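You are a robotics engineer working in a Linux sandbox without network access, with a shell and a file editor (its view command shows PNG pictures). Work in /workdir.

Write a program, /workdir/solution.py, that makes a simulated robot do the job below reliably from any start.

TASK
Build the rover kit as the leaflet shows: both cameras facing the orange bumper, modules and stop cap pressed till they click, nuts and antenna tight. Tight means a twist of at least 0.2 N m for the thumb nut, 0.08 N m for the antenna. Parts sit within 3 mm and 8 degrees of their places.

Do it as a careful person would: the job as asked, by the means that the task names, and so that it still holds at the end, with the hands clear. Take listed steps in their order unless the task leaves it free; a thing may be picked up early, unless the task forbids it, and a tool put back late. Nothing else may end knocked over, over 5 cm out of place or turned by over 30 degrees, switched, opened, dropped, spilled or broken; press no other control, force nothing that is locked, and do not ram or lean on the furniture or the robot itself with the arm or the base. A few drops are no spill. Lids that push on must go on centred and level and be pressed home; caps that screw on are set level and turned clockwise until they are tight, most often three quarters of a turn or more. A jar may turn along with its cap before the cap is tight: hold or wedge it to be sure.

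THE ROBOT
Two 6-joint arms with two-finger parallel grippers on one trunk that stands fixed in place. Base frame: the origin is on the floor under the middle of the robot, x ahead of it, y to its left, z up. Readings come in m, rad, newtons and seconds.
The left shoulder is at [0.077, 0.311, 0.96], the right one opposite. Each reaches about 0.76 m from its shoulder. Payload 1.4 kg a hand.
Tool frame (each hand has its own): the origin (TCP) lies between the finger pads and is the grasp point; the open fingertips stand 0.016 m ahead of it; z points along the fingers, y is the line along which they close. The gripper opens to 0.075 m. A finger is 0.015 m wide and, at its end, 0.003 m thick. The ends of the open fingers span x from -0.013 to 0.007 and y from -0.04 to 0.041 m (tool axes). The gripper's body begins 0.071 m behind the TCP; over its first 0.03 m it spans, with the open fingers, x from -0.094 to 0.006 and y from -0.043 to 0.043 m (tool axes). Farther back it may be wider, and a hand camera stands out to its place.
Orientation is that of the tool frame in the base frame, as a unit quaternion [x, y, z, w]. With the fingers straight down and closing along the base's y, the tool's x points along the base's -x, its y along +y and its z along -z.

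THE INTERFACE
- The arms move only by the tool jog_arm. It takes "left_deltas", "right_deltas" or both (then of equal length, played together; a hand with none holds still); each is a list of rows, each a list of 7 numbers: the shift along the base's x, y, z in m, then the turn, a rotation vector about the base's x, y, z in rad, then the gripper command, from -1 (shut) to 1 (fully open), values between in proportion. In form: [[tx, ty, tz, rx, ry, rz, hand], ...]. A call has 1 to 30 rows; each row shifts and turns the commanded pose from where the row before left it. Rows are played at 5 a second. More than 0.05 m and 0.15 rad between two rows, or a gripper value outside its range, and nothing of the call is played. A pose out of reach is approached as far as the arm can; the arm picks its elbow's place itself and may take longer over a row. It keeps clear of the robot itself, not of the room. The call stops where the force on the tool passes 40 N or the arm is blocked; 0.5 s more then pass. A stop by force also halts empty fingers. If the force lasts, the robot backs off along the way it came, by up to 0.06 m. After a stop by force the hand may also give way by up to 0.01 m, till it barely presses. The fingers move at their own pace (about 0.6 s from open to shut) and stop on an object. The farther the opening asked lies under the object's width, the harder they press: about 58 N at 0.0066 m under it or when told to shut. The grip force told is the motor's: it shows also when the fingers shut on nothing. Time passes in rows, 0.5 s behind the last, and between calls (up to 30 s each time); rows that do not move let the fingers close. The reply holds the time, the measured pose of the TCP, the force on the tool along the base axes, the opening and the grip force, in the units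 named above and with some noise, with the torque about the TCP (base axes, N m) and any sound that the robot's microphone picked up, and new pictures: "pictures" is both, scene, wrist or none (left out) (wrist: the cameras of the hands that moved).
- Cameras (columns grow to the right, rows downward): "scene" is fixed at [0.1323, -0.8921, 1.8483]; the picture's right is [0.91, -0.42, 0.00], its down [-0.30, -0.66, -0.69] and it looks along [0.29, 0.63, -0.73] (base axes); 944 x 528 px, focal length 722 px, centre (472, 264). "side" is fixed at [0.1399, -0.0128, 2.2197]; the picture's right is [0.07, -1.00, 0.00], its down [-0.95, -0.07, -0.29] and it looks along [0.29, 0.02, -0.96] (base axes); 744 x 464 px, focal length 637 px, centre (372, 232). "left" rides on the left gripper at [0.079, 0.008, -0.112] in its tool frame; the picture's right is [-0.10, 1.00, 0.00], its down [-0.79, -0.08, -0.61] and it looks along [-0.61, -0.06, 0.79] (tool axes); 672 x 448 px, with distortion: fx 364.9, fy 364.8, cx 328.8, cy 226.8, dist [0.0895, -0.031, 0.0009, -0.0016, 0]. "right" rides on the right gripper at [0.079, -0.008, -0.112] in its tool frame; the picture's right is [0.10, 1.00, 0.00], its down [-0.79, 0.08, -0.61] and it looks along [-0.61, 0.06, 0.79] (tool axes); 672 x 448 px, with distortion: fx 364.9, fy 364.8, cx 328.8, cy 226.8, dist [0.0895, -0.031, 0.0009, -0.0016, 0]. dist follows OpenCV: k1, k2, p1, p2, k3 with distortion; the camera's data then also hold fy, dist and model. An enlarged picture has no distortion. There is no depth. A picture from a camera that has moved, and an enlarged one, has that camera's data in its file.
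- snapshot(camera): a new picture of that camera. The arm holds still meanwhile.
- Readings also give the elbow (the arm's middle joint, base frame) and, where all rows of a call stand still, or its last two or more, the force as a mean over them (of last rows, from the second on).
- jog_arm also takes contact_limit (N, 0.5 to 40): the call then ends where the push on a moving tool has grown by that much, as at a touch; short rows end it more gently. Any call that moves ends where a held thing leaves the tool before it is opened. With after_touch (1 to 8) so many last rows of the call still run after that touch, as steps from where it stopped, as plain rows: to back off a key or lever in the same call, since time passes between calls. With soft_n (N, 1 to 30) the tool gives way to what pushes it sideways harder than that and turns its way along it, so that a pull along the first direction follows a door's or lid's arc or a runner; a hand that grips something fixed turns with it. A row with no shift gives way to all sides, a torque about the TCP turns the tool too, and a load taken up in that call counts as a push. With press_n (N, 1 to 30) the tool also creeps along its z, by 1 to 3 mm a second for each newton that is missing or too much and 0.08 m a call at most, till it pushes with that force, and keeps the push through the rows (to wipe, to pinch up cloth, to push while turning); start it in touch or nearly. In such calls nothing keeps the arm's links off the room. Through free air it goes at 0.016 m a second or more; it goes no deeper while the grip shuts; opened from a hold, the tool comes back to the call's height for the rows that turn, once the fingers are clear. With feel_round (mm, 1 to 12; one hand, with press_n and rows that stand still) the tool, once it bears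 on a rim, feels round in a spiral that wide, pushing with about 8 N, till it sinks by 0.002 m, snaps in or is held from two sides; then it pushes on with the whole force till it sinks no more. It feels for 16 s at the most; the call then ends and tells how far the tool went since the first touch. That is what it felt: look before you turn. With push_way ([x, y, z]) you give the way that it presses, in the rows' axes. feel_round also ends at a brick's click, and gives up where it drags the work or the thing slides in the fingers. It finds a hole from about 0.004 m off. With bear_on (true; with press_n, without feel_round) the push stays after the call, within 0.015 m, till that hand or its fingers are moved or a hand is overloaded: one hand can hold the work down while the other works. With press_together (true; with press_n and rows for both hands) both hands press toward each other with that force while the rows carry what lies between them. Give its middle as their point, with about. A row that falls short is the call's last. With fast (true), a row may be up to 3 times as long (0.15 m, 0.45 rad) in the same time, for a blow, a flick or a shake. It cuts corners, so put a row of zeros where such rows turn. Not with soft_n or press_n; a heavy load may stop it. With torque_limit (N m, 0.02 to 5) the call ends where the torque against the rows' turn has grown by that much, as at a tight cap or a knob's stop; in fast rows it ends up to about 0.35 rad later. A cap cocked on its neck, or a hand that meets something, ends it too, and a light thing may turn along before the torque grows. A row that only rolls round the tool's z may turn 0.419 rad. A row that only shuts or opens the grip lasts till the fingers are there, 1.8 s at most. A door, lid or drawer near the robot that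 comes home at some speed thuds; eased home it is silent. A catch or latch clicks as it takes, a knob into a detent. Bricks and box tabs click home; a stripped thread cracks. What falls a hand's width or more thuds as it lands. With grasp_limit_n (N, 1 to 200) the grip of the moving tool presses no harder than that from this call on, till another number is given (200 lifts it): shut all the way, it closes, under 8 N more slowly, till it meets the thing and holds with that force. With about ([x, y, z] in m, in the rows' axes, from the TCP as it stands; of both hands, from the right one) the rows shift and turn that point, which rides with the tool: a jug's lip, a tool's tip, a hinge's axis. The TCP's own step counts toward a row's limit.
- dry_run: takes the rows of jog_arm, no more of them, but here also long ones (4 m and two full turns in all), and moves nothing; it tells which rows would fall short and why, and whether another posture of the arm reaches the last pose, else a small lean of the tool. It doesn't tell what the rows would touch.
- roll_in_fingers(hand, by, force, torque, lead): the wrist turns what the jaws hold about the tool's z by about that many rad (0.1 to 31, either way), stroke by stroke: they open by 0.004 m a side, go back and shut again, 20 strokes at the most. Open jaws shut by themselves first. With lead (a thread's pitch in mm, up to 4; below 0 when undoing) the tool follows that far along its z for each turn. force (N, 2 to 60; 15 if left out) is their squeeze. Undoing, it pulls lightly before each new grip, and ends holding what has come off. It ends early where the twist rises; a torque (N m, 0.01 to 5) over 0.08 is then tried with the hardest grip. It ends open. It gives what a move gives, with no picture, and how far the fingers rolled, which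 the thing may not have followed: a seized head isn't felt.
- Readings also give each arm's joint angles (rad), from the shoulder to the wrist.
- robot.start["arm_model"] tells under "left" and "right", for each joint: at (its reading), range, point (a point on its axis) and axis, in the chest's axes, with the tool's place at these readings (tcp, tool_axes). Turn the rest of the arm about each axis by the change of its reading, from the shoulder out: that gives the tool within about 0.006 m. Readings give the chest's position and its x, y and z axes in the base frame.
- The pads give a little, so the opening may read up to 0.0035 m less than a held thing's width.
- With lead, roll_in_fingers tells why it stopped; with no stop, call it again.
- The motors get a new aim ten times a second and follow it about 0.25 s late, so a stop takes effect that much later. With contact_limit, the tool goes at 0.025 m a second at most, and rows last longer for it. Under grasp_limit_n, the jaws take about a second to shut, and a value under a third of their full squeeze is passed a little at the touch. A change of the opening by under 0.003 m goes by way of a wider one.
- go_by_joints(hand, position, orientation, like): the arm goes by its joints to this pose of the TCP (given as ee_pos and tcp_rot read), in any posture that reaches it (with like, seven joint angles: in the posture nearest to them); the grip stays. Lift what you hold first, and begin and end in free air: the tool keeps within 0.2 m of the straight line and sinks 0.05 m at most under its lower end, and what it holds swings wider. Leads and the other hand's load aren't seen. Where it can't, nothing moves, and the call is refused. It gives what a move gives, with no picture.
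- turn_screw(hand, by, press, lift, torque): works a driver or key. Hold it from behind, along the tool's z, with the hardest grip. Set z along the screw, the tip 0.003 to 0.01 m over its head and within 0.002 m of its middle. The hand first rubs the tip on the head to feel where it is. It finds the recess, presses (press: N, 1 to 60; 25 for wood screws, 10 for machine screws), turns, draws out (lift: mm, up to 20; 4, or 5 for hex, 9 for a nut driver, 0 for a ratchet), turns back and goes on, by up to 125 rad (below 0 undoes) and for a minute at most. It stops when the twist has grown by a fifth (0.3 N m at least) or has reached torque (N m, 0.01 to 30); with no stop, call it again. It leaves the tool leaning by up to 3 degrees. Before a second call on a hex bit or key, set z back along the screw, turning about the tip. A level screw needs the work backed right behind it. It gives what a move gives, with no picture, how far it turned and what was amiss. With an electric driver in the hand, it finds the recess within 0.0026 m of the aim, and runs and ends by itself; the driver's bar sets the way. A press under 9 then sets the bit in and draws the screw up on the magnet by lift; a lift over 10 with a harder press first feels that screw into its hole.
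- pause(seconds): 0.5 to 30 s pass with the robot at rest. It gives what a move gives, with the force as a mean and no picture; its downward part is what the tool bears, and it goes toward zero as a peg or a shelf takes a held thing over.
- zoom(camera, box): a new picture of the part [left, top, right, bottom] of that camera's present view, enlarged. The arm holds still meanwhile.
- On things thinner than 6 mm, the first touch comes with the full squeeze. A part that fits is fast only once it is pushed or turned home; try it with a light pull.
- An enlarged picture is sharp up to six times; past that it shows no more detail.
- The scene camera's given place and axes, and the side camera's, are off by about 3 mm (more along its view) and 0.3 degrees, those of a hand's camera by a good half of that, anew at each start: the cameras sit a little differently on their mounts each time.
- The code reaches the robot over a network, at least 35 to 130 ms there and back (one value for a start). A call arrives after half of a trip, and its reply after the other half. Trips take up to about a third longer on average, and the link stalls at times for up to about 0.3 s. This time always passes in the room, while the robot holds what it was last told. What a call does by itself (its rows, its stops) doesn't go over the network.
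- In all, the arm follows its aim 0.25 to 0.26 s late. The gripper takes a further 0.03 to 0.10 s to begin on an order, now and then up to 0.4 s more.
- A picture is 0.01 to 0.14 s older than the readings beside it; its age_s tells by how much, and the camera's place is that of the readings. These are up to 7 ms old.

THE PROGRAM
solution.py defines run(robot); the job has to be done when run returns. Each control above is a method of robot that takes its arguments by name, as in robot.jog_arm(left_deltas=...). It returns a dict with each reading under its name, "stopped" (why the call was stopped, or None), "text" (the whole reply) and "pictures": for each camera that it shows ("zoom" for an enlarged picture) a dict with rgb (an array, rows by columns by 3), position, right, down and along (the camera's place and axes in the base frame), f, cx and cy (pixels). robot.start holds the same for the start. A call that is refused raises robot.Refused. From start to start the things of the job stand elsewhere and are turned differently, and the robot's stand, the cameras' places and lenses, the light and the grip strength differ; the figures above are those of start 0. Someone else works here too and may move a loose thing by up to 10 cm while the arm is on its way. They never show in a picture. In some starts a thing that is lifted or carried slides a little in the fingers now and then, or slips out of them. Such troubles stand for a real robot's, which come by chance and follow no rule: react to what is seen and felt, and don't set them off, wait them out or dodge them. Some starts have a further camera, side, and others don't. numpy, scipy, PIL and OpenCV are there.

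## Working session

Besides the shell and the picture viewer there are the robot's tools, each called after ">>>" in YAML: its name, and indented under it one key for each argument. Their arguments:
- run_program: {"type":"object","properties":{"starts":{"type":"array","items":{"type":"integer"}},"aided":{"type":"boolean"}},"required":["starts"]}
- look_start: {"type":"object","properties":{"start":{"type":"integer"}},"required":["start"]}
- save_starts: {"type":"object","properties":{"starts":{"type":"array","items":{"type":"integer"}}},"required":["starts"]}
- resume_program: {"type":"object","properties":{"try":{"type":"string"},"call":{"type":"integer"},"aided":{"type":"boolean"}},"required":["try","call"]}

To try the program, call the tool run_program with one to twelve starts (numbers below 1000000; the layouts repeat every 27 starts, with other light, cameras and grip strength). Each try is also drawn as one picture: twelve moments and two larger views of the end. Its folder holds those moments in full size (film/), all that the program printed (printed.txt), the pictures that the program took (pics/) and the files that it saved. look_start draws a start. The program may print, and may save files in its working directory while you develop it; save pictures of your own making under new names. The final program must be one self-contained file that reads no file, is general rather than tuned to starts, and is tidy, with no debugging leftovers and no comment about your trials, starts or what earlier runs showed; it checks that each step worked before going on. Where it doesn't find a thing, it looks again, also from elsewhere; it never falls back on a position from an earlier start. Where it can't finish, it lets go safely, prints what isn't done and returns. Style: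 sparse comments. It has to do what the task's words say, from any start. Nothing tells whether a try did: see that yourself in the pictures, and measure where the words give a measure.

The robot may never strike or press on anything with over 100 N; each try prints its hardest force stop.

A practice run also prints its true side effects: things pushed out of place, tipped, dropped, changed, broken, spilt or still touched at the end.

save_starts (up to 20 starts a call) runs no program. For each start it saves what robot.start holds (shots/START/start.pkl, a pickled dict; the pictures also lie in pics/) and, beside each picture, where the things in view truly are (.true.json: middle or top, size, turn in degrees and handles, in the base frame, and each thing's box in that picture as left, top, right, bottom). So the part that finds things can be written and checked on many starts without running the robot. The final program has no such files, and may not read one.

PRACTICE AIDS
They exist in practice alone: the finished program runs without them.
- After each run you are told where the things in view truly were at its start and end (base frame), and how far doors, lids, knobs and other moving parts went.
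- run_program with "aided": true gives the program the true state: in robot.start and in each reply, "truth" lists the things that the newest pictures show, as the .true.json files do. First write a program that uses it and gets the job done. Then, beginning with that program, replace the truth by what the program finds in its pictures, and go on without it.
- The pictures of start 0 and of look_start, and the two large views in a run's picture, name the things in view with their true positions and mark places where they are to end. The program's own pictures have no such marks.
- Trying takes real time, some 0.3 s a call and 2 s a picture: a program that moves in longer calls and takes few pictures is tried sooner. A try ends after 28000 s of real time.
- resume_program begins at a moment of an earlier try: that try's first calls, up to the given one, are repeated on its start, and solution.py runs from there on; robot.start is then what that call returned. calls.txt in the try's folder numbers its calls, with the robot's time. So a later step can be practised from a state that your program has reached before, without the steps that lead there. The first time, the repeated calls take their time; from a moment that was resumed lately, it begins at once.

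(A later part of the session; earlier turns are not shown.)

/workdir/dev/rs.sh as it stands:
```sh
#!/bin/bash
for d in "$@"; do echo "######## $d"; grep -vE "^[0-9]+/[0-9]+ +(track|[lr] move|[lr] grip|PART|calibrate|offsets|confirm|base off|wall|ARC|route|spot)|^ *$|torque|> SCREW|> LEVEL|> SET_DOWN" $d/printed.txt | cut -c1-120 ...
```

>>> run_program:
  starts: [17,18,19,20,21,22,23,24,25,26,56,59]

```text
start 17: the program ran to its end; ended at 2443 s after 1111 calls; force stops 0; side effects: none; picture: runs/025_start17/film.png
truly, at the start (base frame, m): rover base middle [0.653, 0.057, 0.82], turned -93.0 degrees; short spacer middle [0.489, 0.222, 0.766], turned -96.0 degrees; long spacer middle [0.476, 0.088, 0.773], turned -96.0 degrees; short spacer middle [0.485, 0.177, 0.766], turned -96.0 degrees; long spacer middle [0.472, 0.043, 0.773], turned -96.0 degrees; short spacer middle [0.481, 0.132, 0.766], turned -96.0 degrees; long spacer middle [0.468, -0.002, 0.773], turned -96.0 degrees; plywood deck middle [0.667, 0.275, 0.764], turned -93.0 degrees; top deck middle [0.675, -0.171, 0.767], turned -88.0 degrees; rover battery middle [0.506, 0.338, 0.753], turned -95.0 degrees; rover computer middle [0.616, 0.43, 0.753], turned -85.0 degrees; camera mast middle [0.458, -0.1, 0.799], turned -96.0 degrees; motor driver middle [0.452, 0.429, 0.752], turned -72.0 degrees; stereo camera middle [0.427, -0.266, 0.753], turned -89.0 degrees; thumb nut middle [0.437, -0.343, 0.748], turned 158.0 degrees; thumb nut middle [0.517, -0.329, 0.748], turned 164.0 degrees
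truly, at the end (base frame, m): rover base middle [0.608, 0.032, 0.82], turned -30.0 degrees; short spacer middle [0.648, 0.1, 0.808], turned 15.0 degrees; long spacer middle [0.647, 0.099, 0.856], turned -75.0 degrees; short spacer middle [0.66, -0.025, 0.808], turned -70.0 degrees; long spacer middle [0.66, -0.024, 0.856], turned -74.0 degrees; short spacer middle [0.533, 0.051, 0.808], turned -11.0 degrees; long spacer middle [0.533, 0.051, 0.856], turned -83.0 degrees; plywood deck middle [0.608, 0.032, 0.834], turned -31.0 degrees; top deck middle [0.608, 0.032, 0.892], turned -31.0 degrees; rover battery middle [0.59, 0.002, 0.803], turned -31.0 degrees; rover computer middle [0.619, 0.05, 0.844], turned -31.0 degrees; camera mast middle [0.588, 0.09, 0.937], turned -31.0 degrees; motor driver middle [0.624, 0.058, 0.803], turned -31.0 degrees; stereo camera middle [0.575, -0.023, 0.844], turned -31.0 degrees; thumb nut middle [0.533, 0.05, 0.894], turned 166.0 degrees; thumb nut middle [0.661, -0.025, 0.894], turned 168.0 degrees
4 -0.2 0.2 0.1 w 21.3 e -33
1096/2419   track v[1095, 1096] x1 all 0.73 mast 0.73/263 | moved -0.6 -0.2 -1.1 -0.1 0.2 -0.1 | off -0.7 -1.0 22.2 -0.3 0.4 0.0
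1097/2422     l move n 1 err -0.7 0.1 1.3 -0.2 0.1 -0.1 w 21.3 e -32
1098/2425     l move n 15 err 0.3 -0.7 -7.0 0.3 0.5 -0.1 push [ 0.   0.  -1.4] F [-2.5, 0.7, -0.6] M [0.01, -0.05, -0.05] w 21.3 e -30
1099/2427     l move n 4 err -0.4 -0.1 -1.8 0.2 0.1 0.0 push [ 0  0 -2] F [1.1, -0.3, 4.1] M [0.07, 0.09, -0.07] w 21.3 e -26
1100/2428     l move n 2 err -0.5 -0.4 1.0 -0.3 -0.4 -0.2 push [ 0.   0.  -0.4] F [4.0, -2.1, 2.3] M [0.05, 0.06, -0.01] w 21.3 e -25
1101/2429     l grip w 45.9 0.0
1102/2430     l move n 4 err 0.7 0.3 0.8 -0.1 -0.1 -0.0 w 45.9 e -32
1105/2432   track v[1104, 1105] x1 all 0.72 mast 0.70/256 | moved 0.2 0.3 0.1 0.4 -0.1 -0.3 | off -0.0 0.8 -1.7 0.6 -0.1 -0.5
1105/2432 ELBOW -33 l move/align
The rover is built.
1107/2442 ==== checkpoint end
1111/2443 wall {'jog_arm': 4178, 'pause': 225, 'zoom': 505} cpu 386

start 18: the program ran to its end; ended at 655 s after 486 calls; force stops 0; side effects: none; picture: runs/025_start18/film.png
truly, at the start (base frame, m): rover base middle [0.641, 0.06, 0.82], turned -90.0 degrees; short spacer middle [0.45, 0.22, 0.766], turned -87.0 degrees; long spacer middle [0.458, 0.085, 0.773], turned -87.0 degrees; short spacer middle [0.453, 0.175, 0.766], turned -87.0 degrees; long spacer middle [0.46, 0.04, 0.773], turned -87.0 degrees; short spacer middle [0.455, 0.13, 0.766], turned -87.0 degrees; long spacer middle [0.463, -0.005, 0.773], turned -87.0 degrees; plywood deck middle [0.668, 0.268, 0.764], turned -90.0 degrees; top deck middle [0.675, -0.18, 0.767], turned -85.0 degrees; rover battery middle [0.535, 0.247, 0.753], turned -96.0 degrees; rover computer middle [0.646, 0.421, 0.753], turned -72.0 degrees; camera mast middle [0.468, -0.103, 0.799], turned -87.0 degrees; motor driver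 middle [0.532, 0.337, 0.752], turned -111.0 degrees; stereo camera middle [0.447, -0.253, 0.753], turned -68.0 degrees; thumb nut middle [0.447, -0.374, 0.748], turned 155.0 degrees; thumb nut middle [0.502, -0.359, 0.748], turned -166.0 degrees
truly, at the end (base frame, m): rover base middle [0.595, 0.043, 0.82], turned -113.0 degrees; short spacer middle [0.45, 0.22, 0.766], turned -87.0 degrees; long spacer middle [0.458, 0.085, 0.773], turned -87.0 degrees; short spacer middle [0.453, 0.175, 0.766], turned -87.0 degrees; long spacer middle [0.46, 0.04, 0.773], turned -87.0 degrees; short spacer middle [0.455, 0.13, 0.766], turned -90.0 degrees; long spacer middle [0.462, -0.005, 0.773], turned -87.0 degrees; plywood deck middle [0.668, 0.268, 0.764], turned -90.0 degrees; top deck middle [0.675, -0.18, 0.767], turned -85.0 degrees; rover battery middle [0.497, 0.136, 0.763], turned -93.0 degrees; rover computer middle [0.646, 0.421, 0.753], turned -72.0 degrees; camera mast middle [0.468, -0.103, 0.799], turned -87.0 degrees; motor driver middle [0.622, 0.032, 0.803], turned -113.0 degrees; stereo camera middle [0.447, -0.253, 0.753], turned -68.0 degrees; thumb nut middle [0.447, -0.374, 0.748], turned 155.0 degrees; thumb nut middle [0.502, -0.359, 0.748], turned -166.0 degrees
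-113 | v444:0.48/93 v445:0.21/122 v446:0.12/50
449/611   confirm battery right False at 553 59 830 yaw -113 | 
454/616   confirm battery left False at 553 59 830 yaw -113 | v453:0.43/105 v454:0.14/86
457/620   confirm battery right False at 553 59 830 yaw -113 | 
460/624   confirm battery left False at 553 59 830 yaw -113 | 
466/630   confirm battery right False at 553 59 830 yaw -113 | v464:0.27/79 v465:0.47/93 v466:0.26/46
472/634   confirm battery left False at 553 59 830 yaw -113 | v470:0.52/94 v471:0.25/33 v472:0.13/90
480/646   confirm battery scene False at 553 59 830 yaw -113 | v479:0.27/101 v480:0.40/74
the battery is not to be seen
Stopped: the battery could not be fitted. Not done: battery, short spacer, short spacer, short spacer, plywood deck, stereo camera, turn of the base, computer, long spacer, long spacer, long spacer, top deck, nut, nut, nut, stop cap, lidar, antenna, mast.
482/654 ==== checkpoint end
486/654 wall {'jog_arm': 448, 'pause': 110, 'zoom': 628} cpu 240

start 19: the program ran to its end; ended at 1437 s after 702 calls; force stops 2, the hardest at 40 N; side effects: none; picture: runs/025_start19/film.png
truly, at the start (base frame, m): rover base middle [0.643, 0.038, 0.82], turned -99.0 degrees; short spacer middle [0.464, 0.213, 0.766], turned -89.0 degrees; long spacer middle [0.466, 0.078, 0.773], turned -89.0 degrees; short spacer middle [0.465, 0.168, 0.766], turned -89.0 degrees; long spacer middle [0.467, 0.033, 0.773], turned -89.0 degrees; short spacer middle [0.466, 0.123, 0.766], turned -89.0 degrees; long spacer middle [0.467, -0.012, 0.773], turned -89.0 degrees; plywood deck middle [0.682, 0.282, 0.764], turned -90.0 degrees; top deck middle [0.69, -0.197, 0.767], turned -98.0 degrees; rover battery middle [0.522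, 0.318, 0.753], turned -111.0 degrees; rover computer middle [0.635, 0.438, 0.753], turned -91.0 degrees; camera mast middle [0.469, -0.11, 0.799], turned -89.0 degrees; motor driver middle [0.532, 0.401, 0.752], turned -89.0 degrees; stereo camera middle [0.458, -0.221, 0.753], turned -82.0 degrees; thumb nut middle [0.503, -0.403, 0.748], turned 145.0 degrees; thumb nut middle [0.467, -0.354, 0.748], turned -173.0 degrees
truly, at the end (base frame, m): rover base middle [0.603, 0.045, 0.82], turned -32.0 degrees; short spacer middle [0.645, 0.111, 0.808], turned 4.0 degrees; long spacer middle [0.644, 0.111, 0.856], turned -52.0 degrees; short spacer middle [0.654, -0.013, 0.808], turned -24.0 degrees; long spacer middle [0.654, -0.013, 0.856], turned -78.0 degrees; short spacer middle [0.529, 0.065, 0.808], turned -53.0 degrees; long spacer middle [0.528, 0.065, 0.856], turned -79.0 degrees; plywood deck middle [0.604, 0.045, 0.834], turned -32.0 degrees; top deck middle [0.603, 0.044, 0.892], turned -32.0 degrees; rover battery middle [0.585, 0.015, 0.803], turned -32.0 degrees; rover computer middle [0.614, 0.061, 0.844], turned -32.0 degrees; camera mast middle [0.469, -0.111, 0.799], turned -89.0 degrees; motor driver middle [0.619, 0.07, 0.803], turned -31.0 degrees; stereo camera middle [0.57, -0.01, 0.844], turned -32.0 degrees; thumb nut middle [0.558, -0.364, 0.748], turned 149.0 degrees; thumb nut middle [0.467, -0.354, 0.748], turned -173.0 degrees
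e
675/1377 PLAN nut 0.95 right tilt 48 head 41 0.1s
678/1386   track v[678] x4 all 0.62 base 0.63/40 nut 0.18/62 | moved 0.0 0.0 0.0 0.0 0.0 0.0
the nut is not where it was
678/1386 > RECOVER
679/1394 > REVIEW
684/1396   track v[684] x1 all 0.74 nut 0.72/54 | moved 0.0 0.3 -0.5 0.2 0.3 -0.0
684/1396   spot nut None True
684/1396 PLAN nut 0.95 right tilt 48 head 41 0.2s
687/1406   track v[687] x4 all 0.67 base 0.67/46 nut 0.42/66 | moved 0.0 0.0 0.0 0.0 0.0 0.0
the nut is not where it was
687/1406 > RECOVER
688/1414 > REVIEW
693/1415   track v[693] x1 all 0.76 nut 0.76/54 | moved 0.1 0.2 -0.4 0.0 0.1 -0.0
693/1415   spot nut None True
693/1415 PLAN nut 0.95 right tilt 48 head 42 0.2s
696/1426   track v[696] x4 all 0.66 base 0.67/69 nut 0.37/65 | moved 0.0 0.0 0.0 0.0 0.0 0.0
the nut is not where it was
Stopped: the nut could not be fitted. Not done: nut, nut, stop cap, lidar, antenna, mast.
698/1435 ==== checkpoint end
702/1436 wall {'jog_arm': 1939, 'pause': 159, 'zoom': 390} cpu 363

start 20: the program ran to its end; ended at 756 s after 435 calls; force stops 0; side effects: none; picture: runs/025_start20/film.png
truly, at the start (base frame, m): rover base middle [0.676, 0.052, 0.82], turned -89.0 degrees; short spacer middle [0.445, 0.181, 0.766], turned -86.0 degrees; long spacer middle [0.455, 0.046, 0.773], turned -86.0 degrees; short spacer middle [0.449, 0.136, 0.766], turned -86.0 degrees; long spacer middle [0.458, 0.002, 0.773], turned -86.0 degrees; short spacer middle [0.452, 0.091, 0.766], turned -86.0 degrees; long spacer middle [0.462, -0.043, 0.773], turned -86.0 degrees; plywood deck middle [0.678, 0.265, 0.764], turned -90.0 degrees; top deck middle [0.686, -0.196, 0.767], turned -83.0 degrees; rover battery middle [0.514, 0.332, 0.753], turned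 -84.0 degrees; rover computer middle [0.734, 0.416, 0.753], turned -88.0 degrees; camera mast middle [0.469, -0.141, 0.799], turned -86.0 degrees; motor driver middle [0.455, 0.4, 0.752], turned -80.0 degrees; stereo camera middle [0.463, -0.243, 0.753], turned -98.0 degrees; thumb nut middle [0.438, -0.33, 0.748], turned 175.0 degrees; thumb nut middle [0.517, -0.296, 0.748], turned -162.0 degrees
truly, at the end (base frame, m): rover base middle [0.594, 0.046, 0.82], turned -32.0 degrees; short spacer middle [0.636, 0.112, 0.808], turned -14.0 degrees; long spacer middle [0.455, 0.047, 0.773], turned -86.0 degrees; short spacer middle [0.645, -0.012, 0.808], turned -1.0 degrees; long spacer middle [0.458, 0.002, 0.773], turned -86.0 degrees; short spacer middle [0.52, 0.067, 0.808], turned 41.0 degrees; long spacer middle [0.461, -0.043, 0.773], turned -86.0 degrees; plywood deck middle [0.594, 0.047, 0.835], turned -32.0 degrees; top deck middle [0.686, -0.196, 0.767], turned -83.0 degrees; rover battery middle [0.576, 0.017, 0.803], turned -32.0 degrees; rover computer middle [0.724, 0.416, 0.753], turned -86.0 degrees; camera mast middle [0.469, -0.141, 0.799], turned -86.0 degrees; motor driver middle [0.61, 0.072, 0.803], turned -32.0 degrees; stereo camera middle [0.56, -0.008, 0.844], turned -32.0 degrees; thumb nut middle [0.438, -0.33, 0.748], turned 175.0 degrees; thumb nut middle [0.517, -0.296, 0.748], turned -162.0 degrees
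AN computer 0.10 1.0s
419/721 > DRAG
422/737   track v[422] x1 all 0.70 compu 0.70/129 | moved -0.8 1.7 -1.4 -0.2 -0.3 -0.4
423/738     l move n 4 err -0.8 -1.1 -0.2 -0.1 0.1 -0.2 w 40.5 e -41
424/740     l move n 3 err -1.8 0.4 -0.9 0.3 0.5 0.1 push [ 0  0 -4] F [-4.5, -1.6, 3.2] M [-0.05, -0.12, 0.0] w 40.5 e -41
425/743     l move n 11 err -19.9 -2.0 -24.7 -0.3 5.4 -0.4 push [-2.5 -0.4 -4. ] F [1.4, 1.1, 0.0] M [-0.04, -0.1, -0.05] w 40.5 e 4
426/744     l move n 2 err -0.5 0.4 0.5 0.1 -0.0 0.1 push [0 0 0] F [-0.2, -0.3, -0.9] M [0.0, -0.06, -0.01] w 40.5 e 4
427/746     l move n 6 err 1.0 0.6 1.5 0.2 -0.1 0.2 w 40.5 e 3
429/747   track v[429] x4 all 0.29 compu 0.29/136 | moved 0.0 0.0 0.0 0.0 0.0 0.0
the computer is not where it was
Stopped: the computer could not be fitted. Not done: computer, long spacer, long spacer, long spacer, top deck, nut, nut, nut, stop cap, lidar, antenna, mast.
431/754 ==== checkpoint end
435/755 wall {'jog_arm': 781, 'pause': 97, 'zoom': 310} cpu 242

start 21: the program ran to its end; ended at 2860 s after 1251 calls; force stops 0; side effects: none; picture: runs/025_start21/film.png
truly, at the start (base frame, m): rover base middle [0.655, 0.05, 0.82], turned -92.0 degrees; short spacer middle [0.51, 0.225, 0.766], turned -95.0 degrees; long spacer middle [0.499, 0.091, 0.773], turned -95.0 degrees; short spacer middle [0.506, 0.18, 0.766], turned -95.0 degrees; long spacer middle [0.495, 0.046, 0.773], turned -95.0 degrees; short spacer middle [0.503, 0.135, 0.766], turned -95.0 degrees; long spacer middle [0.492, 0.001, 0.773], turned -95.0 degrees; plywood deck middle [0.707, 0.281, 0.764], turned -92.0 degrees; top deck middle [0.686, -0.207, 0.767], turned -89.0 degrees; rover battery middle [0.517, 0.317, 0.753], turned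 -83.0 degrees; rover computer middle [0.631, 0.435, 0.753], turned -91.0 degrees; camera mast middle [0.484, -0.097, 0.799], turned -95.0 degrees; motor driver middle [0.444, 0.434, 0.752], turned -65.0 degrees; stereo camera middle [0.455, -0.19, 0.753], turned -92.0 degrees; thumb nut middle [0.503, -0.394, 0.748], turned -163.0 degrees; thumb nut middle [0.541, -0.299, 0.748], turned 169.0 degrees
truly, at the end (base frame, m): rover base middle [0.633, 0.035, 0.82], turned -30.0 degrees; short spacer middle [0.673, 0.103, 0.808], turned 24.0 degrees; long spacer middle [0.672, 0.103, 0.856], turned -87.0 degrees; short spacer middle [0.687, -0.02, 0.808], turned -28.0 degrees; long spacer middle [0.687, -0.02, 0.856], turned -85.0 degrees; short spacer middle [0.559, 0.053, 0.808], turned -8.0 degrees; long spacer middle [0.558, 0.053, 0.856], turned -86.0 degrees; plywood deck middle [0.634, 0.036, 0.834], turned -30.0 degrees; top deck middle [0.633, 0.035, 0.892], turned -30.0 degrees; rover battery middle [0.616, 0.005, 0.803], turned -30.0 degrees; rover computer middle [0.644, 0.053, 0.844], turned -29.0 degrees; camera mast middle [0.613, 0.092, 0.937], turned -30.0 degrees; motor driver middle [0.648, 0.061, 0.803], turned -30.0 degrees; stereo camera middle [0.602, -0.02, 0.844], turned 151.0 degrees; thumb nut middle [0.558, 0.053, 0.894], turned -140.0 degrees; thumb nut middle [0.672, 0.103, 0.894], turned 180.0 degrees
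1 | off -1.3 1.1 36.3 0.2 0.0 0.1
1234/2837     l move n 3 err -0.2 0.1 0.4 0.2 0.2 -0.1 w 21.0 e -38
1237/2838   track v[1236, 1237] x1 all 0.75 mast 0.75/266 | moved 0.4 -0.2 0.0 -0.1 0.1 0.1 | off -0.1 0.4 24.1 0.1 0.3 0.0
1238/2843     l move n 16 err 0.1 0.4 -8.8 0.4 0.6 -0.0 push [ 0.   0.  -1.4] F [-2.9, 0.8, -1.0] M [-0.04, -0.1, -0.03] w 21.0 e -34
1239/2844     l move n 4 err -0.5 0.4 -1.3 -0.0 -0.2 0.1 push [ 0  0 -2] F [4.2, -0.8, 3.8] M [0.09, 0.07, -0.02] w 21.0 e -29
1240/2845     l move n 2 err 0.1 -0.0 -0.0 -0.0 -0.0 -0.0 push [ 0.   0.  -0.4] F [-1.1, 0.3, -1.2] M [0.02, -0.06, -0.02] w 21.0 e -29
1241/2846     l grip w 38.9 0.1
1242/2848     l move n 4 err 0.8 -0.8 0.7 -0.2 -0.5 -0.1 w 38.9 e -36
1245/2849   track v[1244, 1245] x1 all 0.74 mast 0.70/239 | moved 0.6 -0.6 0.6 0.3 0.2 0.1 | off 0.4 -0.1 -0.7 0.3 0.0 0.2
1245/2849 ELBOW -38 l move/align
The rover is built.
1247/2858 ==== checkpoint end
1251/2859 wall {'jog_arm': 4909, 'pause': 243, 'zoom': 520} cpu 555

start 22: the program ran to its end; ended at 2395 s after 1056 calls; force stops 0; side effects: none; picture: runs/025_start22/film.png
truly, at the start (base frame, m): rover base middle [0.65, 0.044, 0.82], turned -95.0 degrees; short spacer middle [0.481, 0.236, 0.766], turned -94.0 degrees; long spacer middle [0.471, 0.102, 0.773], turned -94.0 degrees; short spacer middle [0.478, 0.191, 0.766], turned -94.0 degrees; long spacer middle [0.468, 0.057, 0.773], turned -94.0 degrees; short spacer middle [0.475, 0.147, 0.766], turned -94.0 degrees; long spacer middle [0.465, 0.012, 0.773], turned -94.0 degrees; plywood deck middle [0.651, 0.267, 0.764], turned -87.0 degrees; top deck middle [0.678, -0.206, 0.767], turned -93.0 degrees; rover battery middle [0.47, 0.346, 0.753], turned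 -102.0 degrees; rover computer middle [0.682, 0.43, 0.753], turned -75.0 degrees; camera mast middle [0.458, -0.086, 0.799], turned -94.0 degrees; motor driver middle [0.593, 0.418, 0.752], turned -59.0 degrees; stereo camera middle [0.457, -0.212, 0.753], turned -72.0 degrees; thumb nut middle [0.434, -0.325, 0.748], turned 179.0 degrees; thumb nut middle [0.567, -0.389, 0.748], turned 177.0 degrees
truly, at the end (base frame, m): rover base middle [0.604, 0.04, 0.82], turned -30.0 degrees; short spacer middle [0.644, 0.108, 0.808], turned -30.0 degrees; long spacer middle [0.643, 0.108, 0.856], turned -87.0 degrees; short spacer middle [0.657, -0.016, 0.808], turned -31.0 degrees; long spacer middle [0.657, -0.016, 0.856], turned -74.0 degrees; short spacer middle [0.529, 0.058, 0.808], turned -10.0 degrees; long spacer middle [0.529, 0.059, 0.856], turned -86.0 degrees; plywood deck middle [0.604, 0.041, 0.834], turned -30.0 degrees; top deck middle [0.604, 0.04, 0.892], turned -30.0 degrees; rover battery middle [0.587, 0.01, 0.803], turned -30.0 degrees; rover computer middle [0.615, 0.057, 0.844], turned -30.0 degrees; camera mast middle [0.584, 0.098, 0.937], turned -30.0 degrees; motor driver middle [0.62, 0.066, 0.803], turned -30.0 degrees; stereo camera middle [0.572, -0.015, 0.844], turned -30.0 degrees; thumb nut middle [0.644, 0.107, 0.894], turned 148.0 degrees; thumb nut middle [0.657, -0.016, 0.894], turned -174.0 degrees
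off 0.7 -0.7 36.3 0.1 -0.2 -0.3
1039/2371     l move n 3 err 0.4 0.5 -1.7 0.1 0.3 0.2 w 20.8 e -27
1042/2373   track v[1041, 1042] x1 all 0.75 mast 0.74/267 | moved 0.4 -0.9 -0.8 0.0 -0.0 -0.1 | off 0.3 -0.1 21.2 0.2 0.2 0.0
1043/2378     l move n 15 err -0.5 -0.1 -6.4 0.2 0.5 0.0 push [ 0.   0.  -1.4] F [-1.6, 0.8, -1.2] M [-0.06, -0.11, -0.03] w 20.8 e -25
1044/2379     l move n 4 err -0.9 0.3 -1.4 0.2 0.4 0.0 push [ 0  0 -2] F [0.5, 1.0, 3.2] M [0.08, 0.13, -0.06] w 20.8 e -21
1045/2380     l move n 2 err 0.1 -0.2 0.9 -0.1 -0.2 -0.0 push [ 0.   0.  -0.4] F [1.1, -0.8, 0.5] M [-0.02, 0.01, 0.02] w 20.8 e -21
1046/2381     l grip w 38.8 0.0
1047/2383     l move n 4 err 1.1 -0.6 1.3 -0.2 -0.4 -0.0 w 38.8 e -27
1050/2384   track v[1049, 1050] x1 all 0.73 mast 0.69/259 | moved 1.2 -0.4 -0.1 0.3 -0.4 -0.2 | off -0.3 0.4 -1.6 0.4 -0.0 -0.2
1050/2384 ELBOW -27 l move/align
The rover is built.
1052/2394 ==== checkpoint end
1056/2395 wall {'jog_arm': 4108, 'pause': 201, 'zoom': 446} cpu 360

start 23: the program ran to its end; ended at 2764 s after 1218 calls; force stops 0; side effects: none; picture: runs/025_start23/film.png
truly, at the start (base frame, m): rover base middle [0.666, 0.032, 0.82], turned -83.0 degrees; short spacer middle [0.473, 0.236, 0.766], turned -87.0 degrees; long spacer middle [0.479, 0.101, 0.773], turned -87.0 degrees; short spacer middle [0.475, 0.191, 0.766], turned -87.0 degrees; long spacer middle [0.481, 0.056, 0.773], turned -87.0 degrees; short spacer middle [0.477, 0.146, 0.766], turned -87.0 degrees; long spacer middle [0.483, 0.011, 0.773], turned -87.0 degrees; plywood deck middle [0.705, 0.26, 0.764], turned -90.0 degrees; top deck middle [0.672, -0.196, 0.767], turned -89.0 degrees; rover battery middle [0.464, 0.338, 0.753], turned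 -87.0 degrees; rover computer middle [0.743, 0.415, 0.753], turned -88.0 degrees; camera mast middle [0.488, -0.086, 0.799], turned -87.0 degrees; motor driver middle [0.53, 0.406, 0.752], turned -120.0 degrees; stereo camera middle [0.468, -0.248, 0.753], turned -101.0 degrees; thumb nut middle [0.457, -0.373, 0.748], turned 151.0 degrees; thumb nut middle [0.52, -0.314, 0.748], turned 174.0 degrees
truly, at the end (base frame, m): rover base middle [0.617, 0.043, 0.82], turned -28.0 degrees; short spacer middle [0.653, 0.112, 0.808], turned -15.0 degrees; long spacer middle [0.653, 0.111, 0.856], turned -67.0 degrees; short spacer middle [0.672, -0.012, 0.808], turned -18.0 degrees; long spacer middle [0.671, -0.012, 0.856], turned -90.0 degrees; short spacer middle [0.541, 0.058, 0.808], turned 3.0 degrees; long spacer middle [0.54, 0.058, 0.856], turned -79.0 degrees; plywood deck middle [0.616, 0.043, 0.834], turned -28.0 degrees; top deck middle [0.616, 0.043, 0.892], turned -28.0 degrees; rover battery middle [0.6, 0.012, 0.803], turned -28.0 degrees; rover computer middle [0.626, 0.06, 0.844], turned -28.0 degrees; camera mast middle [0.595, 0.1, 0.937], turned -29.0 degrees; motor driver middle [0.631, 0.069, 0.803], turned -28.0 degrees; stereo camera middle [0.586, -0.013, 0.844], turned -28.0 degrees; thumb nut middle [0.671, -0.012, 0.894], turned 162.0 degrees; thumb nut middle [0.541, 0.058, 0.894], turned 178.0 degrees
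7 -0.1 -0.3 -0.0 0.2 w 20.6 e -32
1203/2741   track v[1202, 1203] x1 all 0.75 mast 0.74/267 | moved 0.0 0.2 -0.6 0.1 0.2 0.1 | off -0.2 -0.9 23.0 -0.2 0.1 0.2
1204/2743     l move n 1 err -0.6 0.4 0.8 0.1 -0.0 -0.0 w 20.6 e -32
1205/2747     l move n 15 err -0.4 -0.2 -7.5 0.2 0.6 -0.1 push [ 0.   0.  -1.4] F [-6.0, 3.0, -3.4] M [-0.04, -0.17, -0.02] w 20.6 e -30
1206/2748     l move n 4 err -0.9 0.2 -1.2 0.1 0.2 -0.0 push [ 0  0 -2] F [6.0, -1.2, 3.3] M [0.04, 0.09, -0.01] w 20.6 e -26
1207/2749     l move n 2 err 0.3 -0.1 -0.1 -0.1 -0.2 0.0 push [ 0.   0.  -0.4] F [-0.4, 0.1, 0.0] M [0.0, 0.0, -0.02] w 20.6 e -25
1208/2750     l grip w 46.3 0.1
1209/2752     l move n 4 err 0.3 -0.2 0.3 -0.0 -0.1 0.0 w 46.3 e -32
1212/2753   track v[1211, 1212] x1 all 0.74 mast 0.73/242 | moved 1.1 -0.4 -0.5 0.2 -0.2 -0.2 | off 0.1 0.0 -1.7 0.2 0.0 -0.3
1212/2753 ELBOW -32 l move/rise
The rover is built.
1214/2763 ==== checkpoint end
1218/2764 wall {'jog_arm': 4410, 'pause': 238, 'zoom': 563} cpu 476

start 24: the program ran to its end; ended at 1684 s after 825 calls; force stops 0; side effects: none; picture: runs/025_start24/film.png
truly, at the start (base frame, m): rover base middle [0.643, 0.044, 0.82], turned -97.0 degrees; short spacer middle [0.475, 0.189, 0.766], turned -92.0 degrees; long spacer middle [0.47, 0.054, 0.773], turned -92.0 degrees; short spacer middle [0.473, 0.144, 0.766], turned -92.0 degrees; long spacer middle [0.468, 0.009, 0.773], turned -92.0 degrees; short spacer middle [0.471, 0.099, 0.766], turned -92.0 degrees; long spacer middle [0.466, -0.035, 0.773], turned -92.0 degrees; plywood deck middle [0.693, 0.269, 0.764], turned -92.0 degrees; top deck middle [0.669, -0.184, 0.767], turned -89.0 degrees; rover battery middle [0.483, 0.271, 0.753], turned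 -93.0 degrees; rover computer middle [0.643, 0.427, 0.753], turned -92.0 degrees; camera mast middle [0.463, -0.133, 0.799], turned -92.0 degrees; motor driver middle [0.477, 0.388, 0.752], turned -92.0 degrees; stereo camera middle [0.456, -0.244, 0.753], turned -80.0 degrees; thumb nut middle [0.484, -0.342, 0.748], turned -171.0 degrees; thumb nut middle [0.541, -0.351, 0.748], turned 179.0 degrees
truly, at the end (base frame, m): rover base middle [0.604, 0.04, 0.82], turned -29.0 degrees; short spacer middle [0.642, 0.108, 0.808], turned -17.0 degrees; long spacer middle [0.641, 0.108, 0.856], turned -67.0 degrees; short spacer middle [0.657, -0.016, 0.808], turned 16.0 degrees; long spacer middle [0.657, -0.016, 0.856], turned -92.0 degrees; short spacer middle [0.528, 0.057, 0.808], turned 1.0 degrees; long spacer middle [0.528, 0.057, 0.856], turned -80.0 degrees; plywood deck middle [0.603, 0.041, 0.834], turned -29.0 degrees; top deck middle [0.604, 0.04, 0.892], turned -29.0 degrees; rover battery middle [0.587, 0.01, 0.803], turned -29.0 degrees; rover computer middle [0.613, 0.057, 0.844], turned -29.0 degrees; camera mast middle [0.462, -0.133, 0.799], turned -92.0 degrees; motor driver middle [0.618, 0.066, 0.803], turned -29.0 degrees; stereo camera middle [0.572, -0.015, 0.844], turned -29.0 degrees; thumb nut middle [0.421, -0.364, 0.748], turned -173.0 degrees; thumb nut middle [0.657, -0.016, 0.894], turned -175.0 degrees
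] x4 all 0.67 nut 0.67/52 | moved -0.0 0.1 -0.2 -0.0 0.3 -0.0
807/1637   spot nut None True
807/1637 PLAN nut 0.10 1.2s
807/1637 > RELAY
the nut is out of reach
807/1637 > RECOVER
807/1637 > REVIEW
811/1637   track v[811] x3 all 0.74 nut 0.74/52 | moved -2.6 -1.5 5.7 1.8 7.4 -0.2
811/1637   spot nut None True
811/1637 PLAN nut 0.10 1.0s
811/1637 > RELAY
the nut is out of reach
811/1637 > RECOVER
811/1637 > REVIEW
815/1637   track v[815] x1 all 0.74 nut 0.74/53 | moved -0.0 -0.0 0.1 0.2 0.1 -0.0
815/1637   spot nut None True
815/1637 PLAN nut 0.10 1.6s
815/1637 > RELAY
the nut is out of reach
815/1637 > RECOVER
815/1637 > REVIEW
819/1637   track v[819] x1 all 0.75 nut 0.75/52 | moved -0.0 -0.0 0.1 0.1 0.1 -0.0
819/1637   spot nut None True
819/1637 PLAN nut 0.10 1.6s
819/1637 > RELAY
the nut is out of reach
Stopped: the nut could not be fitted. Not done: nut, stop cap, lidar, antenna, mast.
821/1682 ==== checkpoint end
825/1683 wall {'jog_arm': 2564, 'pause': 162, 'zoom': 460} cpu 353

start 25: the program ran to its end; ended at 2446 s after 1129 calls; force stops 0; side effects: none; picture: runs/025_start25/film.png
truly, at the start (base frame, m): rover base middle [0.621, 0.044, 0.82], turned -87.0 degrees; short spacer middle [0.473, 0.193, 0.766], turned -92.0 degrees; long spacer middle [0.469, 0.058, 0.773], turned -92.0 degrees; short spacer middle [0.471, 0.148, 0.766], turned -92.0 degrees; long spacer middle [0.467, 0.013, 0.773], turned -92.0 degrees; short spacer middle [0.47, 0.103, 0.766], turned -92.0 degrees; long spacer middle [0.466, -0.032, 0.773], turned -92.0 degrees; plywood deck middle [0.641, 0.261, 0.764], turned -87.0 degrees; top deck middle [0.659, -0.191, 0.767], turned -88.0 degrees; rover battery middle [0.488, 0.34, 0.753], turned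 -73.0 degrees; rover computer middle [0.72, 0.43, 0.753], turned -93.0 degrees; camera mast middle [0.463, -0.13, 0.799], turned -92.0 degrees; motor driver middle [0.543, 0.432, 0.752], turned -111.0 degrees; stereo camera middle [0.45, -0.234, 0.753], turned -79.0 degrees; thumb nut middle [0.459, -0.371, 0.748], turned 180.0 degrees; thumb nut middle [0.453, -0.318, 0.748], turned -146.0 degrees
truly, at the end (base frame, m): rover base middle [0.605, 0.034, 0.82], turned -33.0 degrees; short spacer middle [0.648, 0.1, 0.808], turned 13.0 degrees; long spacer middle [0.647, 0.1, 0.856], turned -68.0 degrees; short spacer middle [0.655, -0.025, 0.808], turned -26.0 degrees; long spacer middle [0.656, -0.024, 0.856], turned -81.0 degrees; short spacer middle [0.531, 0.056, 0.808], turned -5.0 degrees; long spacer middle [0.531, 0.055, 0.856], turned -80.0 degrees; plywood deck middle [0.605, 0.034, 0.834], turned -33.0 degrees; top deck middle [0.605, 0.034, 0.892], turned -33.0 degrees; rover battery middle [0.586, 0.005, 0.803], turned -33.0 degrees; rover computer middle [0.617, 0.052, 0.844], turned -33.0 degrees; camera mast middle [0.587, 0.092, 0.937], turned -33.0 degrees; motor driver middle [0.621, 0.059, 0.803], turned -32.0 degrees; stereo camera middle [0.571, -0.019, 0.844], turned -33.0 degrees; thumb nut middle [0.656, -0.025, 0.894], turned -172.0 degrees; thumb nut middle [0.531, 0.055, 0.894], turned -132.0 degrees
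0 -0.1 -0.0 0.1 w 21.0 e -37
1114/2424   track v[1113, 1114] x1 all 0.74 mast 0.73/269 | moved 0.3 0.2 0.3 0.0 -0.0 -0.0 | off 1.4 -0.4 22.9 -0.1 -0.1 0.0
1115/2426     l move n 1 err 0.8 -0.2 0.3 -0.1 -0.1 0.0 w 21.0 e -36
1116/2429     l move n 15 err -0.7 -0.7 -6.5 0.3 0.3 -0.0 push [ 0.   0.  -1.4] F [1.8, -0.5, -0.5] M [-0.04, -0.07, -0.01] w 21.0 e -33
1117/2430     l move n 4 err -0.8 0.3 -1.4 0.0 0.3 0.1 push [ 0  0 -2] F [5.2, -3.1, 2.3] M [0.01, 0.04, 0.07] w 21.0 e -30
1118/2432     l move n 2 err 0.1 0.1 0.0 -0.1 -0.2 0.1 push [ 0.   0.  -0.4] F [-0.5, 0.2, -1.6] M [-0.02, -0.04, -0.01] w 21.0 e -29
1119/2433     l grip w 39.0 0.0
1120/2434     l move n 4 err 0.0 -0.4 0.8 -0.1 -0.2 -0.0 w 39.0 e -36
1123/2435   track v[1122, 1123] x1 all 0.73 mast 0.71/244 | moved 0.8 -0.2 -0.3 0.4 -0.3 -0.1 | off -0.4 0.3 -1.7 0.4 -0.0 -0.0
1123/2435 ELBOW -40 l move/pick
The rover is built.
1125/2445 ==== checkpoint end
1129/2446 wall {'jog_arm': 4130, 'pause': 216, 'zoom': 503} cpu 383

start 26: the program ran to its end; ended at 86 s after 69 calls; force stops 0; side effects: none; picture: runs/025_start26/film.png
truly, at the start (base frame, m): rover base middle [0.644, -0.048, 0.82], turned -91.0 degrees; short spacer middle [0.457, 0.075, 0.766], turned -91.0 degrees; long spacer middle [0.455, -0.06, 0.773], turned -91.0 degrees; short spacer middle [0.456, 0.03, 0.766], turned -91.0 degrees; long spacer middle [0.455, -0.105, 0.773], turned -91.0 degrees; short spacer middle [0.456, -0.015, 0.766], turned -91.0 degrees; long spacer middle [0.454, -0.15, 0.773], turned -91.0 degrees; plywood deck middle [0.664, 0.17, 0.764], turned -94.0 degrees; top deck middle [0.662, -0.261, 0.767], turned -91.0 degrees; rover battery middle [0.464, 0.208, 0.753], turned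 -119.0 degrees; rover computer middle [0.614, 0.327, 0.753], turned -103.0 degrees; camera mast middle [0.453, -0.248, 0.799], turned -91.0 degrees; motor driver middle [0.481, 0.298, 0.752], turned -83.0 degrees; stereo camera middle [0.514, -0.199, 0.753], turned -88.0 degrees; thumb nut middle [0.44, -0.435, 0.748], turned 146.0 degrees; thumb nut middle [0.446, -0.357, 0.748], turned -176.0 degrees
truly, at the end (base frame, m): rover base middle [0.644, -0.048, 0.82], turned -91.0 degrees; short spacer middle [0.457, 0.075, 0.766], turned -91.0 degrees; long spacer middle [0.455, -0.06, 0.773], turned -91.0 degrees; short spacer middle [0.456, 0.03, 0.766], turned -91.0 degrees; long spacer middle [0.455, -0.105, 0.773], turned -91.0 degrees; short spacer middle [0.456, -0.015, 0.766], turned -91.0 degrees; long spacer middle [0.454, -0.15, 0.773], turned -91.0 degrees; plywood deck middle [0.664, 0.17, 0.764], turned -94.0 degrees; top deck middle [0.662, -0.261, 0.767], turned -91.0 degrees; rover battery middle [0.464, 0.208, 0.753], turned -119.0 degrees; rover computer middle [0.614, 0.327, 0.753], turned -103.0 degrees; camera mast middle [0.453, -0.248, 0.799], turned -91.0 degrees; motor driver middle [0.481, 0.298, 0.752], turned -83.0 degrees; stereo camera middle [0.514, -0.199, 0.753], turned -88.0 degrees; thumb nut middle [0.44, -0.435, 0.748], turned 146.0 degrees; thumb nut middle [0.446, -0.357, 0.748], turned -176.0 degrees
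/31
38/41   calibrate right v35 
38/41   calibrate right v35 
38/41   calibrate right v38 base 0.75/469 plywo 0.81/124 rack 0.47/77 long  0.72/40 long  0.77/27 batte 0.74/37
38/41   offsets [ 0.   0.2 -0.   1.8 -1.5  1.1]
38/41 > FIND
41/46   confirm lidar right False at 2000 0 0 yaw -0 | 
45/51   confirm lidar left False at 2000 0 0 yaw -0 | v45:0.18/155
48/54   confirm lidar right False at 2000 0 0 yaw -0 | 
51/58   confirm lidar left False at 2000 0 0 yaw -0 | 
54/64   confirm lidar right False at 2000 0 0 yaw -0 | 
57/68   confirm lidar left False at 2000 0 0 yaw -0 | 
63/79   confirm lidar scene False at 2000 0 0 yaw -0 | 
Stopped: the lidar is not to be seen. Not done: look round, base, driver, battery, short spacer, short spacer, short spacer, plywood deck, stereo camera, turn of the base, computer, long spacer, long spacer, long spacer, top deck, nut, nut, nut, stop cap, lidar, antenna, mast.
65/85 ==== checkpoint end
69/86 wall {'jog_arm': 53, 'pause': 18, 'zoom': 94} cpu 20

start 56: the program ran to its end; ended at 2316 s after 1062 calls; force stops 0; side effects: none; picture: runs/025_start56/film.png
truly, at the start (base frame, m): rover base middle [0.663, 0.039, 0.82], turned -79.0 degrees; short spacer middle [0.452, 0.189, 0.766], turned -83.0 degrees; long spacer middle [0.468, 0.055, 0.773], turned -83.0 degrees; short spacer middle [0.458, 0.144, 0.766], turned -83.0 degrees; long spacer middle [0.473, 0.01, 0.773], turned -83.0 degrees; short spacer middle [0.463, 0.099, 0.766], turned -83.0 degrees; long spacer middle [0.478, -0.035, 0.773], turned -83.0 degrees; plywood deck middle [0.69, 0.27, 0.764], turned -89.0 degrees; top deck middle [0.668, -0.188, 0.767], turned -90.0 degrees; rover battery middle [0.529, 0.343, 0.753], turned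 -96.0 degrees; rover computer middle [0.677, 0.437, 0.753], turned -85.0 degrees; camera mast middle [0.489, -0.132, 0.799], turned -83.0 degrees; motor driver middle [0.45, 0.29, 0.752], turned -52.0 degrees; stereo camera middle [0.47, -0.253, 0.753], turned -85.0 degrees; thumb nut middle [0.494, -0.381, 0.748], turned -162.0 degrees; thumb nut middle [0.443, -0.328, 0.748], turned -175.0 degrees
truly, at the end (base frame, m): rover base middle [0.608, 0.044, 0.82], turned -25.0 degrees; short spacer middle [0.641, 0.115, 0.808], turned 18.0 degrees; long spacer middle [0.641, 0.115, 0.856], turned -56.0 degrees; short spacer middle [0.666, -0.007, 0.808], turned 28.0 degrees; long spacer middle [0.666, -0.007, 0.856], turned -70.0 degrees; short spacer middle [0.532, 0.056, 0.808], turned 11.0 degrees; long spacer middle [0.531, 0.055, 0.856], turned -71.0 degrees; plywood deck middle [0.608, 0.044, 0.834], turned -25.0 degrees; top deck middle [0.608, 0.044, 0.892], turned -25.0 degrees; rover battery middle [0.593, 0.013, 0.803], turned -25.0 degrees; rover computer middle [0.617, 0.062, 0.844], turned -25.0 degrees; camera mast middle [0.583, 0.099, 0.937], turned -25.0 degrees; motor driver middle [0.621, 0.071, 0.803], turned -25.0 degrees; stereo camera middle [0.581, -0.014, 0.844], turned -25.0 degrees; thumb nut middle [0.641, 0.114, 0.894], turned -129.0 degrees; thumb nut middle [0.666, -0.007, 0.894], turned -171.0 degrees
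-0.0 | off -1.8 -1.0 37.3 0.6 -0.3 -0.1
1045/2293     l move n 3 err -0.3 0.8 1.0 -0.1 -0.0 0.2 w 21.0 e -28
1048/2294   track v[1047, 1048] x1 all 0.74 mast 0.74/309 | moved 0.5 -0.0 0.2 -0.1 0.0 -0.0 | off 0.2 0.7 25.0 -0.1 0.0 0.1
1049/2299     l move n 17 err 0.6 0.6 -8.0 0.2 0.8 0.0 push [ 0.   0.  -1.4] F [-1.0, 0.4, -0.1] M [-0.05, -0.04, -0.02] w 21.0 e -26
1050/2300     l move n 4 err 0.5 0.4 -2.4 0.2 0.3 0.2 push [ 0  0 -2] F [-1.5, 1.0, 2.3] M [0.0, 0.06, -0.01] w 21.0 e -22
1051/2301     l move n 2 err 0.0 -0.0 0.7 -0.0 -0.1 0.0 push [ 0.   0.  -0.4] F [2.0, -1.9, 2.2] M [0.01, 0.01, -0.01] w 21.0 e -22
1052/2302     l grip w 39.1 0.1
1053/2304     l move n 4 err 0.3 -0.3 0.0 -0.1 -0.3 0.0 w 39.1 e -28
1056/2305   track v[1055, 1056] x1 all 0.73 mast 0.69/294 | moved 0.4 -0.4 0.6 0.1 -0.2 -0.2 | off 0.6 0.4 -1.9 0.3 0.1 -0.0
1056/2305 ELBOW -42 l move/pick
The rover is built.
1058/2314 ==== checkpoint end
1062/2316 wall {'jog_arm': 3841, 'pause': 197, 'zoom': 446} cpu 379

start 59: the program ran to its end; ended at 1106 s after 535 calls; force stops 1, the hardest at 40 N; side effects: none; picture: runs/025_start59/film.png
truly, at the start (base frame, m): rover base middle [0.652, 0.033, 0.82], turned -84.0 degrees; short spacer middle [0.454, 0.219, 0.766], turned -85.0 degrees; long spacer middle [0.467, 0.084, 0.773], turned -85.0 degrees; short spacer middle [0.458, 0.174, 0.766], turned -85.0 degrees; long spacer middle [0.471, 0.04, 0.773], turned -85.0 degrees; short spacer middle [0.462, 0.129, 0.766], turned -85.0 degrees; long spacer middle [0.475, -0.005, 0.773], turned -85.0 degrees; plywood deck middle [0.666, 0.253, 0.764], turned -87.0 degrees; top deck middle [0.669, -0.191, 0.767], turned -95.0 degrees; rover battery middle [0.525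, 0.328, 0.753], turned -82.0 degrees; rover computer middle [0.736, 0.42, 0.753], turned -112.0 degrees; camera mast middle [0.484, -0.103, 0.799], turned -85.0 degrees; motor driver middle [0.521, 0.434, 0.752], turned -79.0 degrees; stereo camera middle [0.443, -0.212, 0.753], turned -101.0 degrees; thumb nut middle [0.478, -0.358, 0.748], turned 164.0 degrees; thumb nut middle [0.53, -0.32, 0.748], turned 173.0 degrees
truly, at the end (base frame, m): rover base middle [0.605, 0.049, 0.82], turned -30.0 degrees; short spacer middle [0.645, 0.116, 0.808], turned -31.0 degrees; long spacer middle [0.466, 0.084, 0.773], turned -85.0 degrees; short spacer middle [0.658, -0.007, 0.808], turned -18.0 degrees; long spacer middle [0.471, 0.04, 0.773], turned -85.0 degrees; short spacer middle [0.53, 0.068, 0.808], turned 3.0 degrees; long spacer middle [0.475, -0.005, 0.773], turned -85.0 degrees; plywood deck middle [0.606, 0.049, 0.835], turned -30.0 degrees; top deck middle [0.669, -0.191, 0.767], turned -95.0 degrees; rover battery middle [0.587, 0.019, 0.803], turned -30.0 degrees; rover computer middle [0.732, 0.418, 0.753], turned -114.0 degrees; camera mast middle [0.484, -0.103, 0.799], turned -85.0 degrees; motor driver middle [0.62, 0.075, 0.803], turned -30.0 degrees; stereo camera middle [0.573, -0.006, 0.844], turned -31.0 degrees; thumb nut middle [0.478, -0.358, 0.748], turned 164.0 degrees; thumb nut middle [0.53, -0.32, 0.748], turned 173.0 degrees
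521/913   track v[521] x1 all 0.75 base 0.72/311 compu 0.82/60 | moved 0.0 -0.1 -0.1 -0.0 0.0 0.0
521/913   spot computer None True
521/913 PLAN computer 0.10 1.3s
521/913 > DRAG
521/913 > RELAY
the computer is out of reach
521/913 > RECOVER
521/913 > REVIEW
525/913   track v[525] x1 all 0.75 base 0.72/311 compu 0.83/59 | moved 0.1 -0.1 -0.1 -0.0 -0.0 0.0
525/913   spot computer None True
525/913 PLAN computer 0.10 1.4s
525/913 > DRAG
525/913 > RELAY
the computer is out of reach
525/913 > RECOVER
525/913 > REVIEW
529/913   track v[529] x1 all 0.75 base 0.72/311 compu 0.83/59 | moved 0.0 -0.1 -0.1 -0.0 0.0 -0.0
529/913   spot computer None True
529/913 PLAN computer 0.10 1.4s
529/913 > DRAG
529/913 > RELAY
the computer is out of reach
Stopped: the computer could not be fitted. Not done: computer, long spacer, long spacer, long spacer, top deck, nut, nut, nut, stop cap, lidar, antenna, mast.
531/1104 ==== checkpoint end
535/1106 wall {'jog_arm': 1074, 'pause': 146, 'zoom': 564} cpu 502
```

```bash
cd /workdir; dev/rs.sh runs/025_start{18,19,20,21,24,59} | cut -c1-2600
```

```text
######## runs/025_start18
> REVIEW > REVIEW | 1bas e-42 | 2dri 1.00 *snap*  e-34 | 3bat 1.00 >> jog_arm [] stopped in row 9 (left hand): the held thing left the tool; the commanded pose is now the measur the battery slipped out > RECOVER > REVIEW 1.00 >> jog_arm [] stopped in row 11 (left hand): the held thing left the tool; the commanded pose is now the meas the battery slipped out > RECOVER > REVIEW > FIND the battery is not to be seen > RECOVER > REVIEW > FIND the battery is not to be seen > RECOVER > REVIEW > FIND the battery is not to be seen > RECOVER > REVIEW > FIND the battery is not to be seen > RECOVER > REVIEW > FIND the battery is not to be seen Stopped: the battery could not be fitted.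 Not done: battery, short spacer, short spacer, short spacer, plywood deck, ste ==== checkpoint end 
######## runs/025_start19
> REVIEW > REVIEW | 1bas e-30 | 2dri 0.45 > RELAY 1.00 *snap*  e-28 | 3bat 1.00 e-2 | 4sho 0.75 e-49 | 5sho 0.81 e-22 | 6sho 0.81 e-56 | 7ply 0.37 > RELAY e-11 | 8ste 0.94 the stereo camera slipped out > RECOVER >> jog_arm [] stopped in row 1 (right hand): the held thing left the tool; the commanded pose is now the meas > REVIEW 0.95 >> jog_arm [] stopped in row 2 (right hand): the force on the tool passed its limit at 40 N (the readings are >> jog_arm [] stopped in row 16 (right hand): the force on the tool passed its limit at 40 N (the readings ar *snap*  e-70 | 9tur e-11 | 10com 0.10 > DRAG 0.96 e-44 | 11lon 0.87 e-45 | 12lon 0.83 e-31 | 13lon 0.83 e1 | 14top 1.00 e-36 | 15nut 0.10 > RELAY 1.00 e-34 | 16nut 0.92 the nut is not where it was > RECOVER > REVIEW 0.94 the nut is not where it was > RECOVER > REVIEW 0.95 the nut is not where it was > RECOVER > REVIEW 0.95 the nut is not where it was > RECOVER > REVIEW 0.95 the nut is not where it was > RECOVER > REVIEW 0.95 the nut is not where it was > RECOVER > REVIEW 0.95 the nut is not where it was Stopped: the nut could not be fitted. Not done: nut, nut, stop cap, lidar, antenna, mast. ==== checkpoint end 
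######## runs/025_start20
> REVIEW > REVIEW | 1bas e-40 | 2dri 1.00 *snap*  e-28 | 3bat 1.00 e-3 | 4sho 0.72 e-47 | 5sho 0.81 e-23 | 6sho 0.81 e-36 | 7ply 0.37 > RELAY e-14 | 8ste 1.00 > TAP *snap*  e-48 | 9tur e-14 | 10com 0.10 > DRAG the computer is not where it was > RECOVER > REVIEW 0.10 > DRAG the computer is not where it was > RECOVER > REVIEW 0.10 > DRAG the computer is not where it was > RECOVER > REVIEW 0.10 > DRAG the computer is not where it was > RECOVER > REVIEW 0.10 > DRAG the computer is not where it was > RECOVER > REVIEW 0.10 > DRAG the computer is not where it was > RECOVER > REVIEW 0.10 > DRAG the computer is not where it was Stopped: the computer could not be fitted. Not done: computer, long spacer, long spacer, long spacer, top deck, nut, nut ==== checkpoint end 
######## runs/025_start21
> REVIEW > REVIEW | 1bas e-26 | 2dri 0.96 *snap*  e-42 | 3bat 1.00 e-19 | 4sho 0.71 e-48 | 5sho 0.82 e-45 | 6sho 0.81 e-41 | 7ply 0.37 > RELAY e-30 | 8ste 0.10 > RELAY 0.96 > TAP *snap*  e-42 | 9tur e-32 | 10com 0.10 > DRAG 0.35 > DRAG 0.73 >> jog_arm [] stopped in row 12 (left hand): the held thing left the tool; the commanded pose is now the meas the computer slipped out > RECOVER > REVIEW 0.73 >> jog_arm [] stopped in row 10 (left hand): the held thing left the tool; the commanded pose is now the meas the computer slipped out > RECOVER > REVIEW 0.25 > DRAG 1.00 e-48 | 11lon 0.82 e-36 | 12lon 0.83 e-40 | 13lon 0.83 e-16 | 14top 1.00 e-43 | 15nut 0.10 > RELAY 0.96 e-52 | 16nut 0.88 e-49 | 17nut 1.00 the nut is not where it was > RECOVER > REVIEW > FIND 1.00 e-40 | 18sto 0.88 > TAP *snap*  e-43 | 19lid 1.00 *snap*  e-40 | 20ant 0.85 e-47 | 21mas 0.96 e-38 The rover is built. ==== checkpoint end 
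######## runs/025_start24
> REVIEW > REVIEW > FIND > FIND > FIND > FIND > FIND | 1bas e-45 | 2dri 1.00 *snap*  e-30 | 3bat 1.00 e-5 | 4sho 0.70 e-53 | 5sho 0.81 e-43 | 6sho 0.81 e-22 | 7ply 0.37 > RELAY e-19 | 8ste 0.63 *snap*  e-60 | 9tur e-47 | 10com 0.10 > DRAG 0.51 e-54 | 11lon 0.86 e-47 | 12lon 0.82 e-45 | 13lon 0.83 e-4 | 14top 1.00 e-36 | 15nut 0.10 > RELAY 1.00 e-45 | 16nut 0.92 e-48 | 17nut 1.00 the nut is not where it was > RECOVER > REVIEW 0.10 > RELAY the nut is out of reach > RECOVER > REVIEW 0.10 > RELAY the nut is out of reach > RECOVER > REVIEW 0.10 > RELAY the nut is out of reach > RECOVER > REVIEW 0.10 > RELAY the nut is out of reach > RECOVER > REVIEW 0.10 > RELAY the nut is out of reach > RECOVER > REVIEW 0.10 > RELAY the nut is out of reach Stopped: the nut could not be fitted. Not done: nut, stop cap, lidar, antenna, mast. ==== checkpoint end 
######## runs/025_start59
> REVIEW > REVIEW | 1bas e-32 | 2dri 1.00 *snap*  e-29 | 3bat 1.00 e-3 | 4sho 0.72 > REVIEW 0.72 e-52 | 5sho 0.81 > REVIEW 0.81 e-25 | 6sho 0.81 e-20 | 7ply 0.37 > RELAY e-13 | 8ste 0.96 the stereo camera is not where it was > RECOVER > REVIEW 0.97 > TAP *snap*  e-46 | 9tur e-14 | 10com 0.10 > DRAG >> jog_arm [] stopped in row 7 (left hand): the force on the tool passed its limit at 40 N (the readings are  0.10 > DRAG the computer is not where it was > RECOVER > REVIEW 0.10 > DRAG > RELAY the computer is out of reach > RECOVER > REVIEW 0.10 > DRAG > RELAY the computer is out of reach > RECOVER > REVIEW 0.10 > DRAG > RELAY the computer is out of reach > RECOVER > REVIEW 0.10 > DRAG > RELAY the computer is out of reach > RECOVER > REVIEW 0.10 > DRAG > RELAY the computer is out of reach > RECOVER > REVIEW 0.10 > DRAG > RELAY the computer is out of reach Stopped: the computer could not be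 fitted. Not done: computer, long spacer, long spacer, long spacer, top deck, nut, nut ==== checkpoint end 
```

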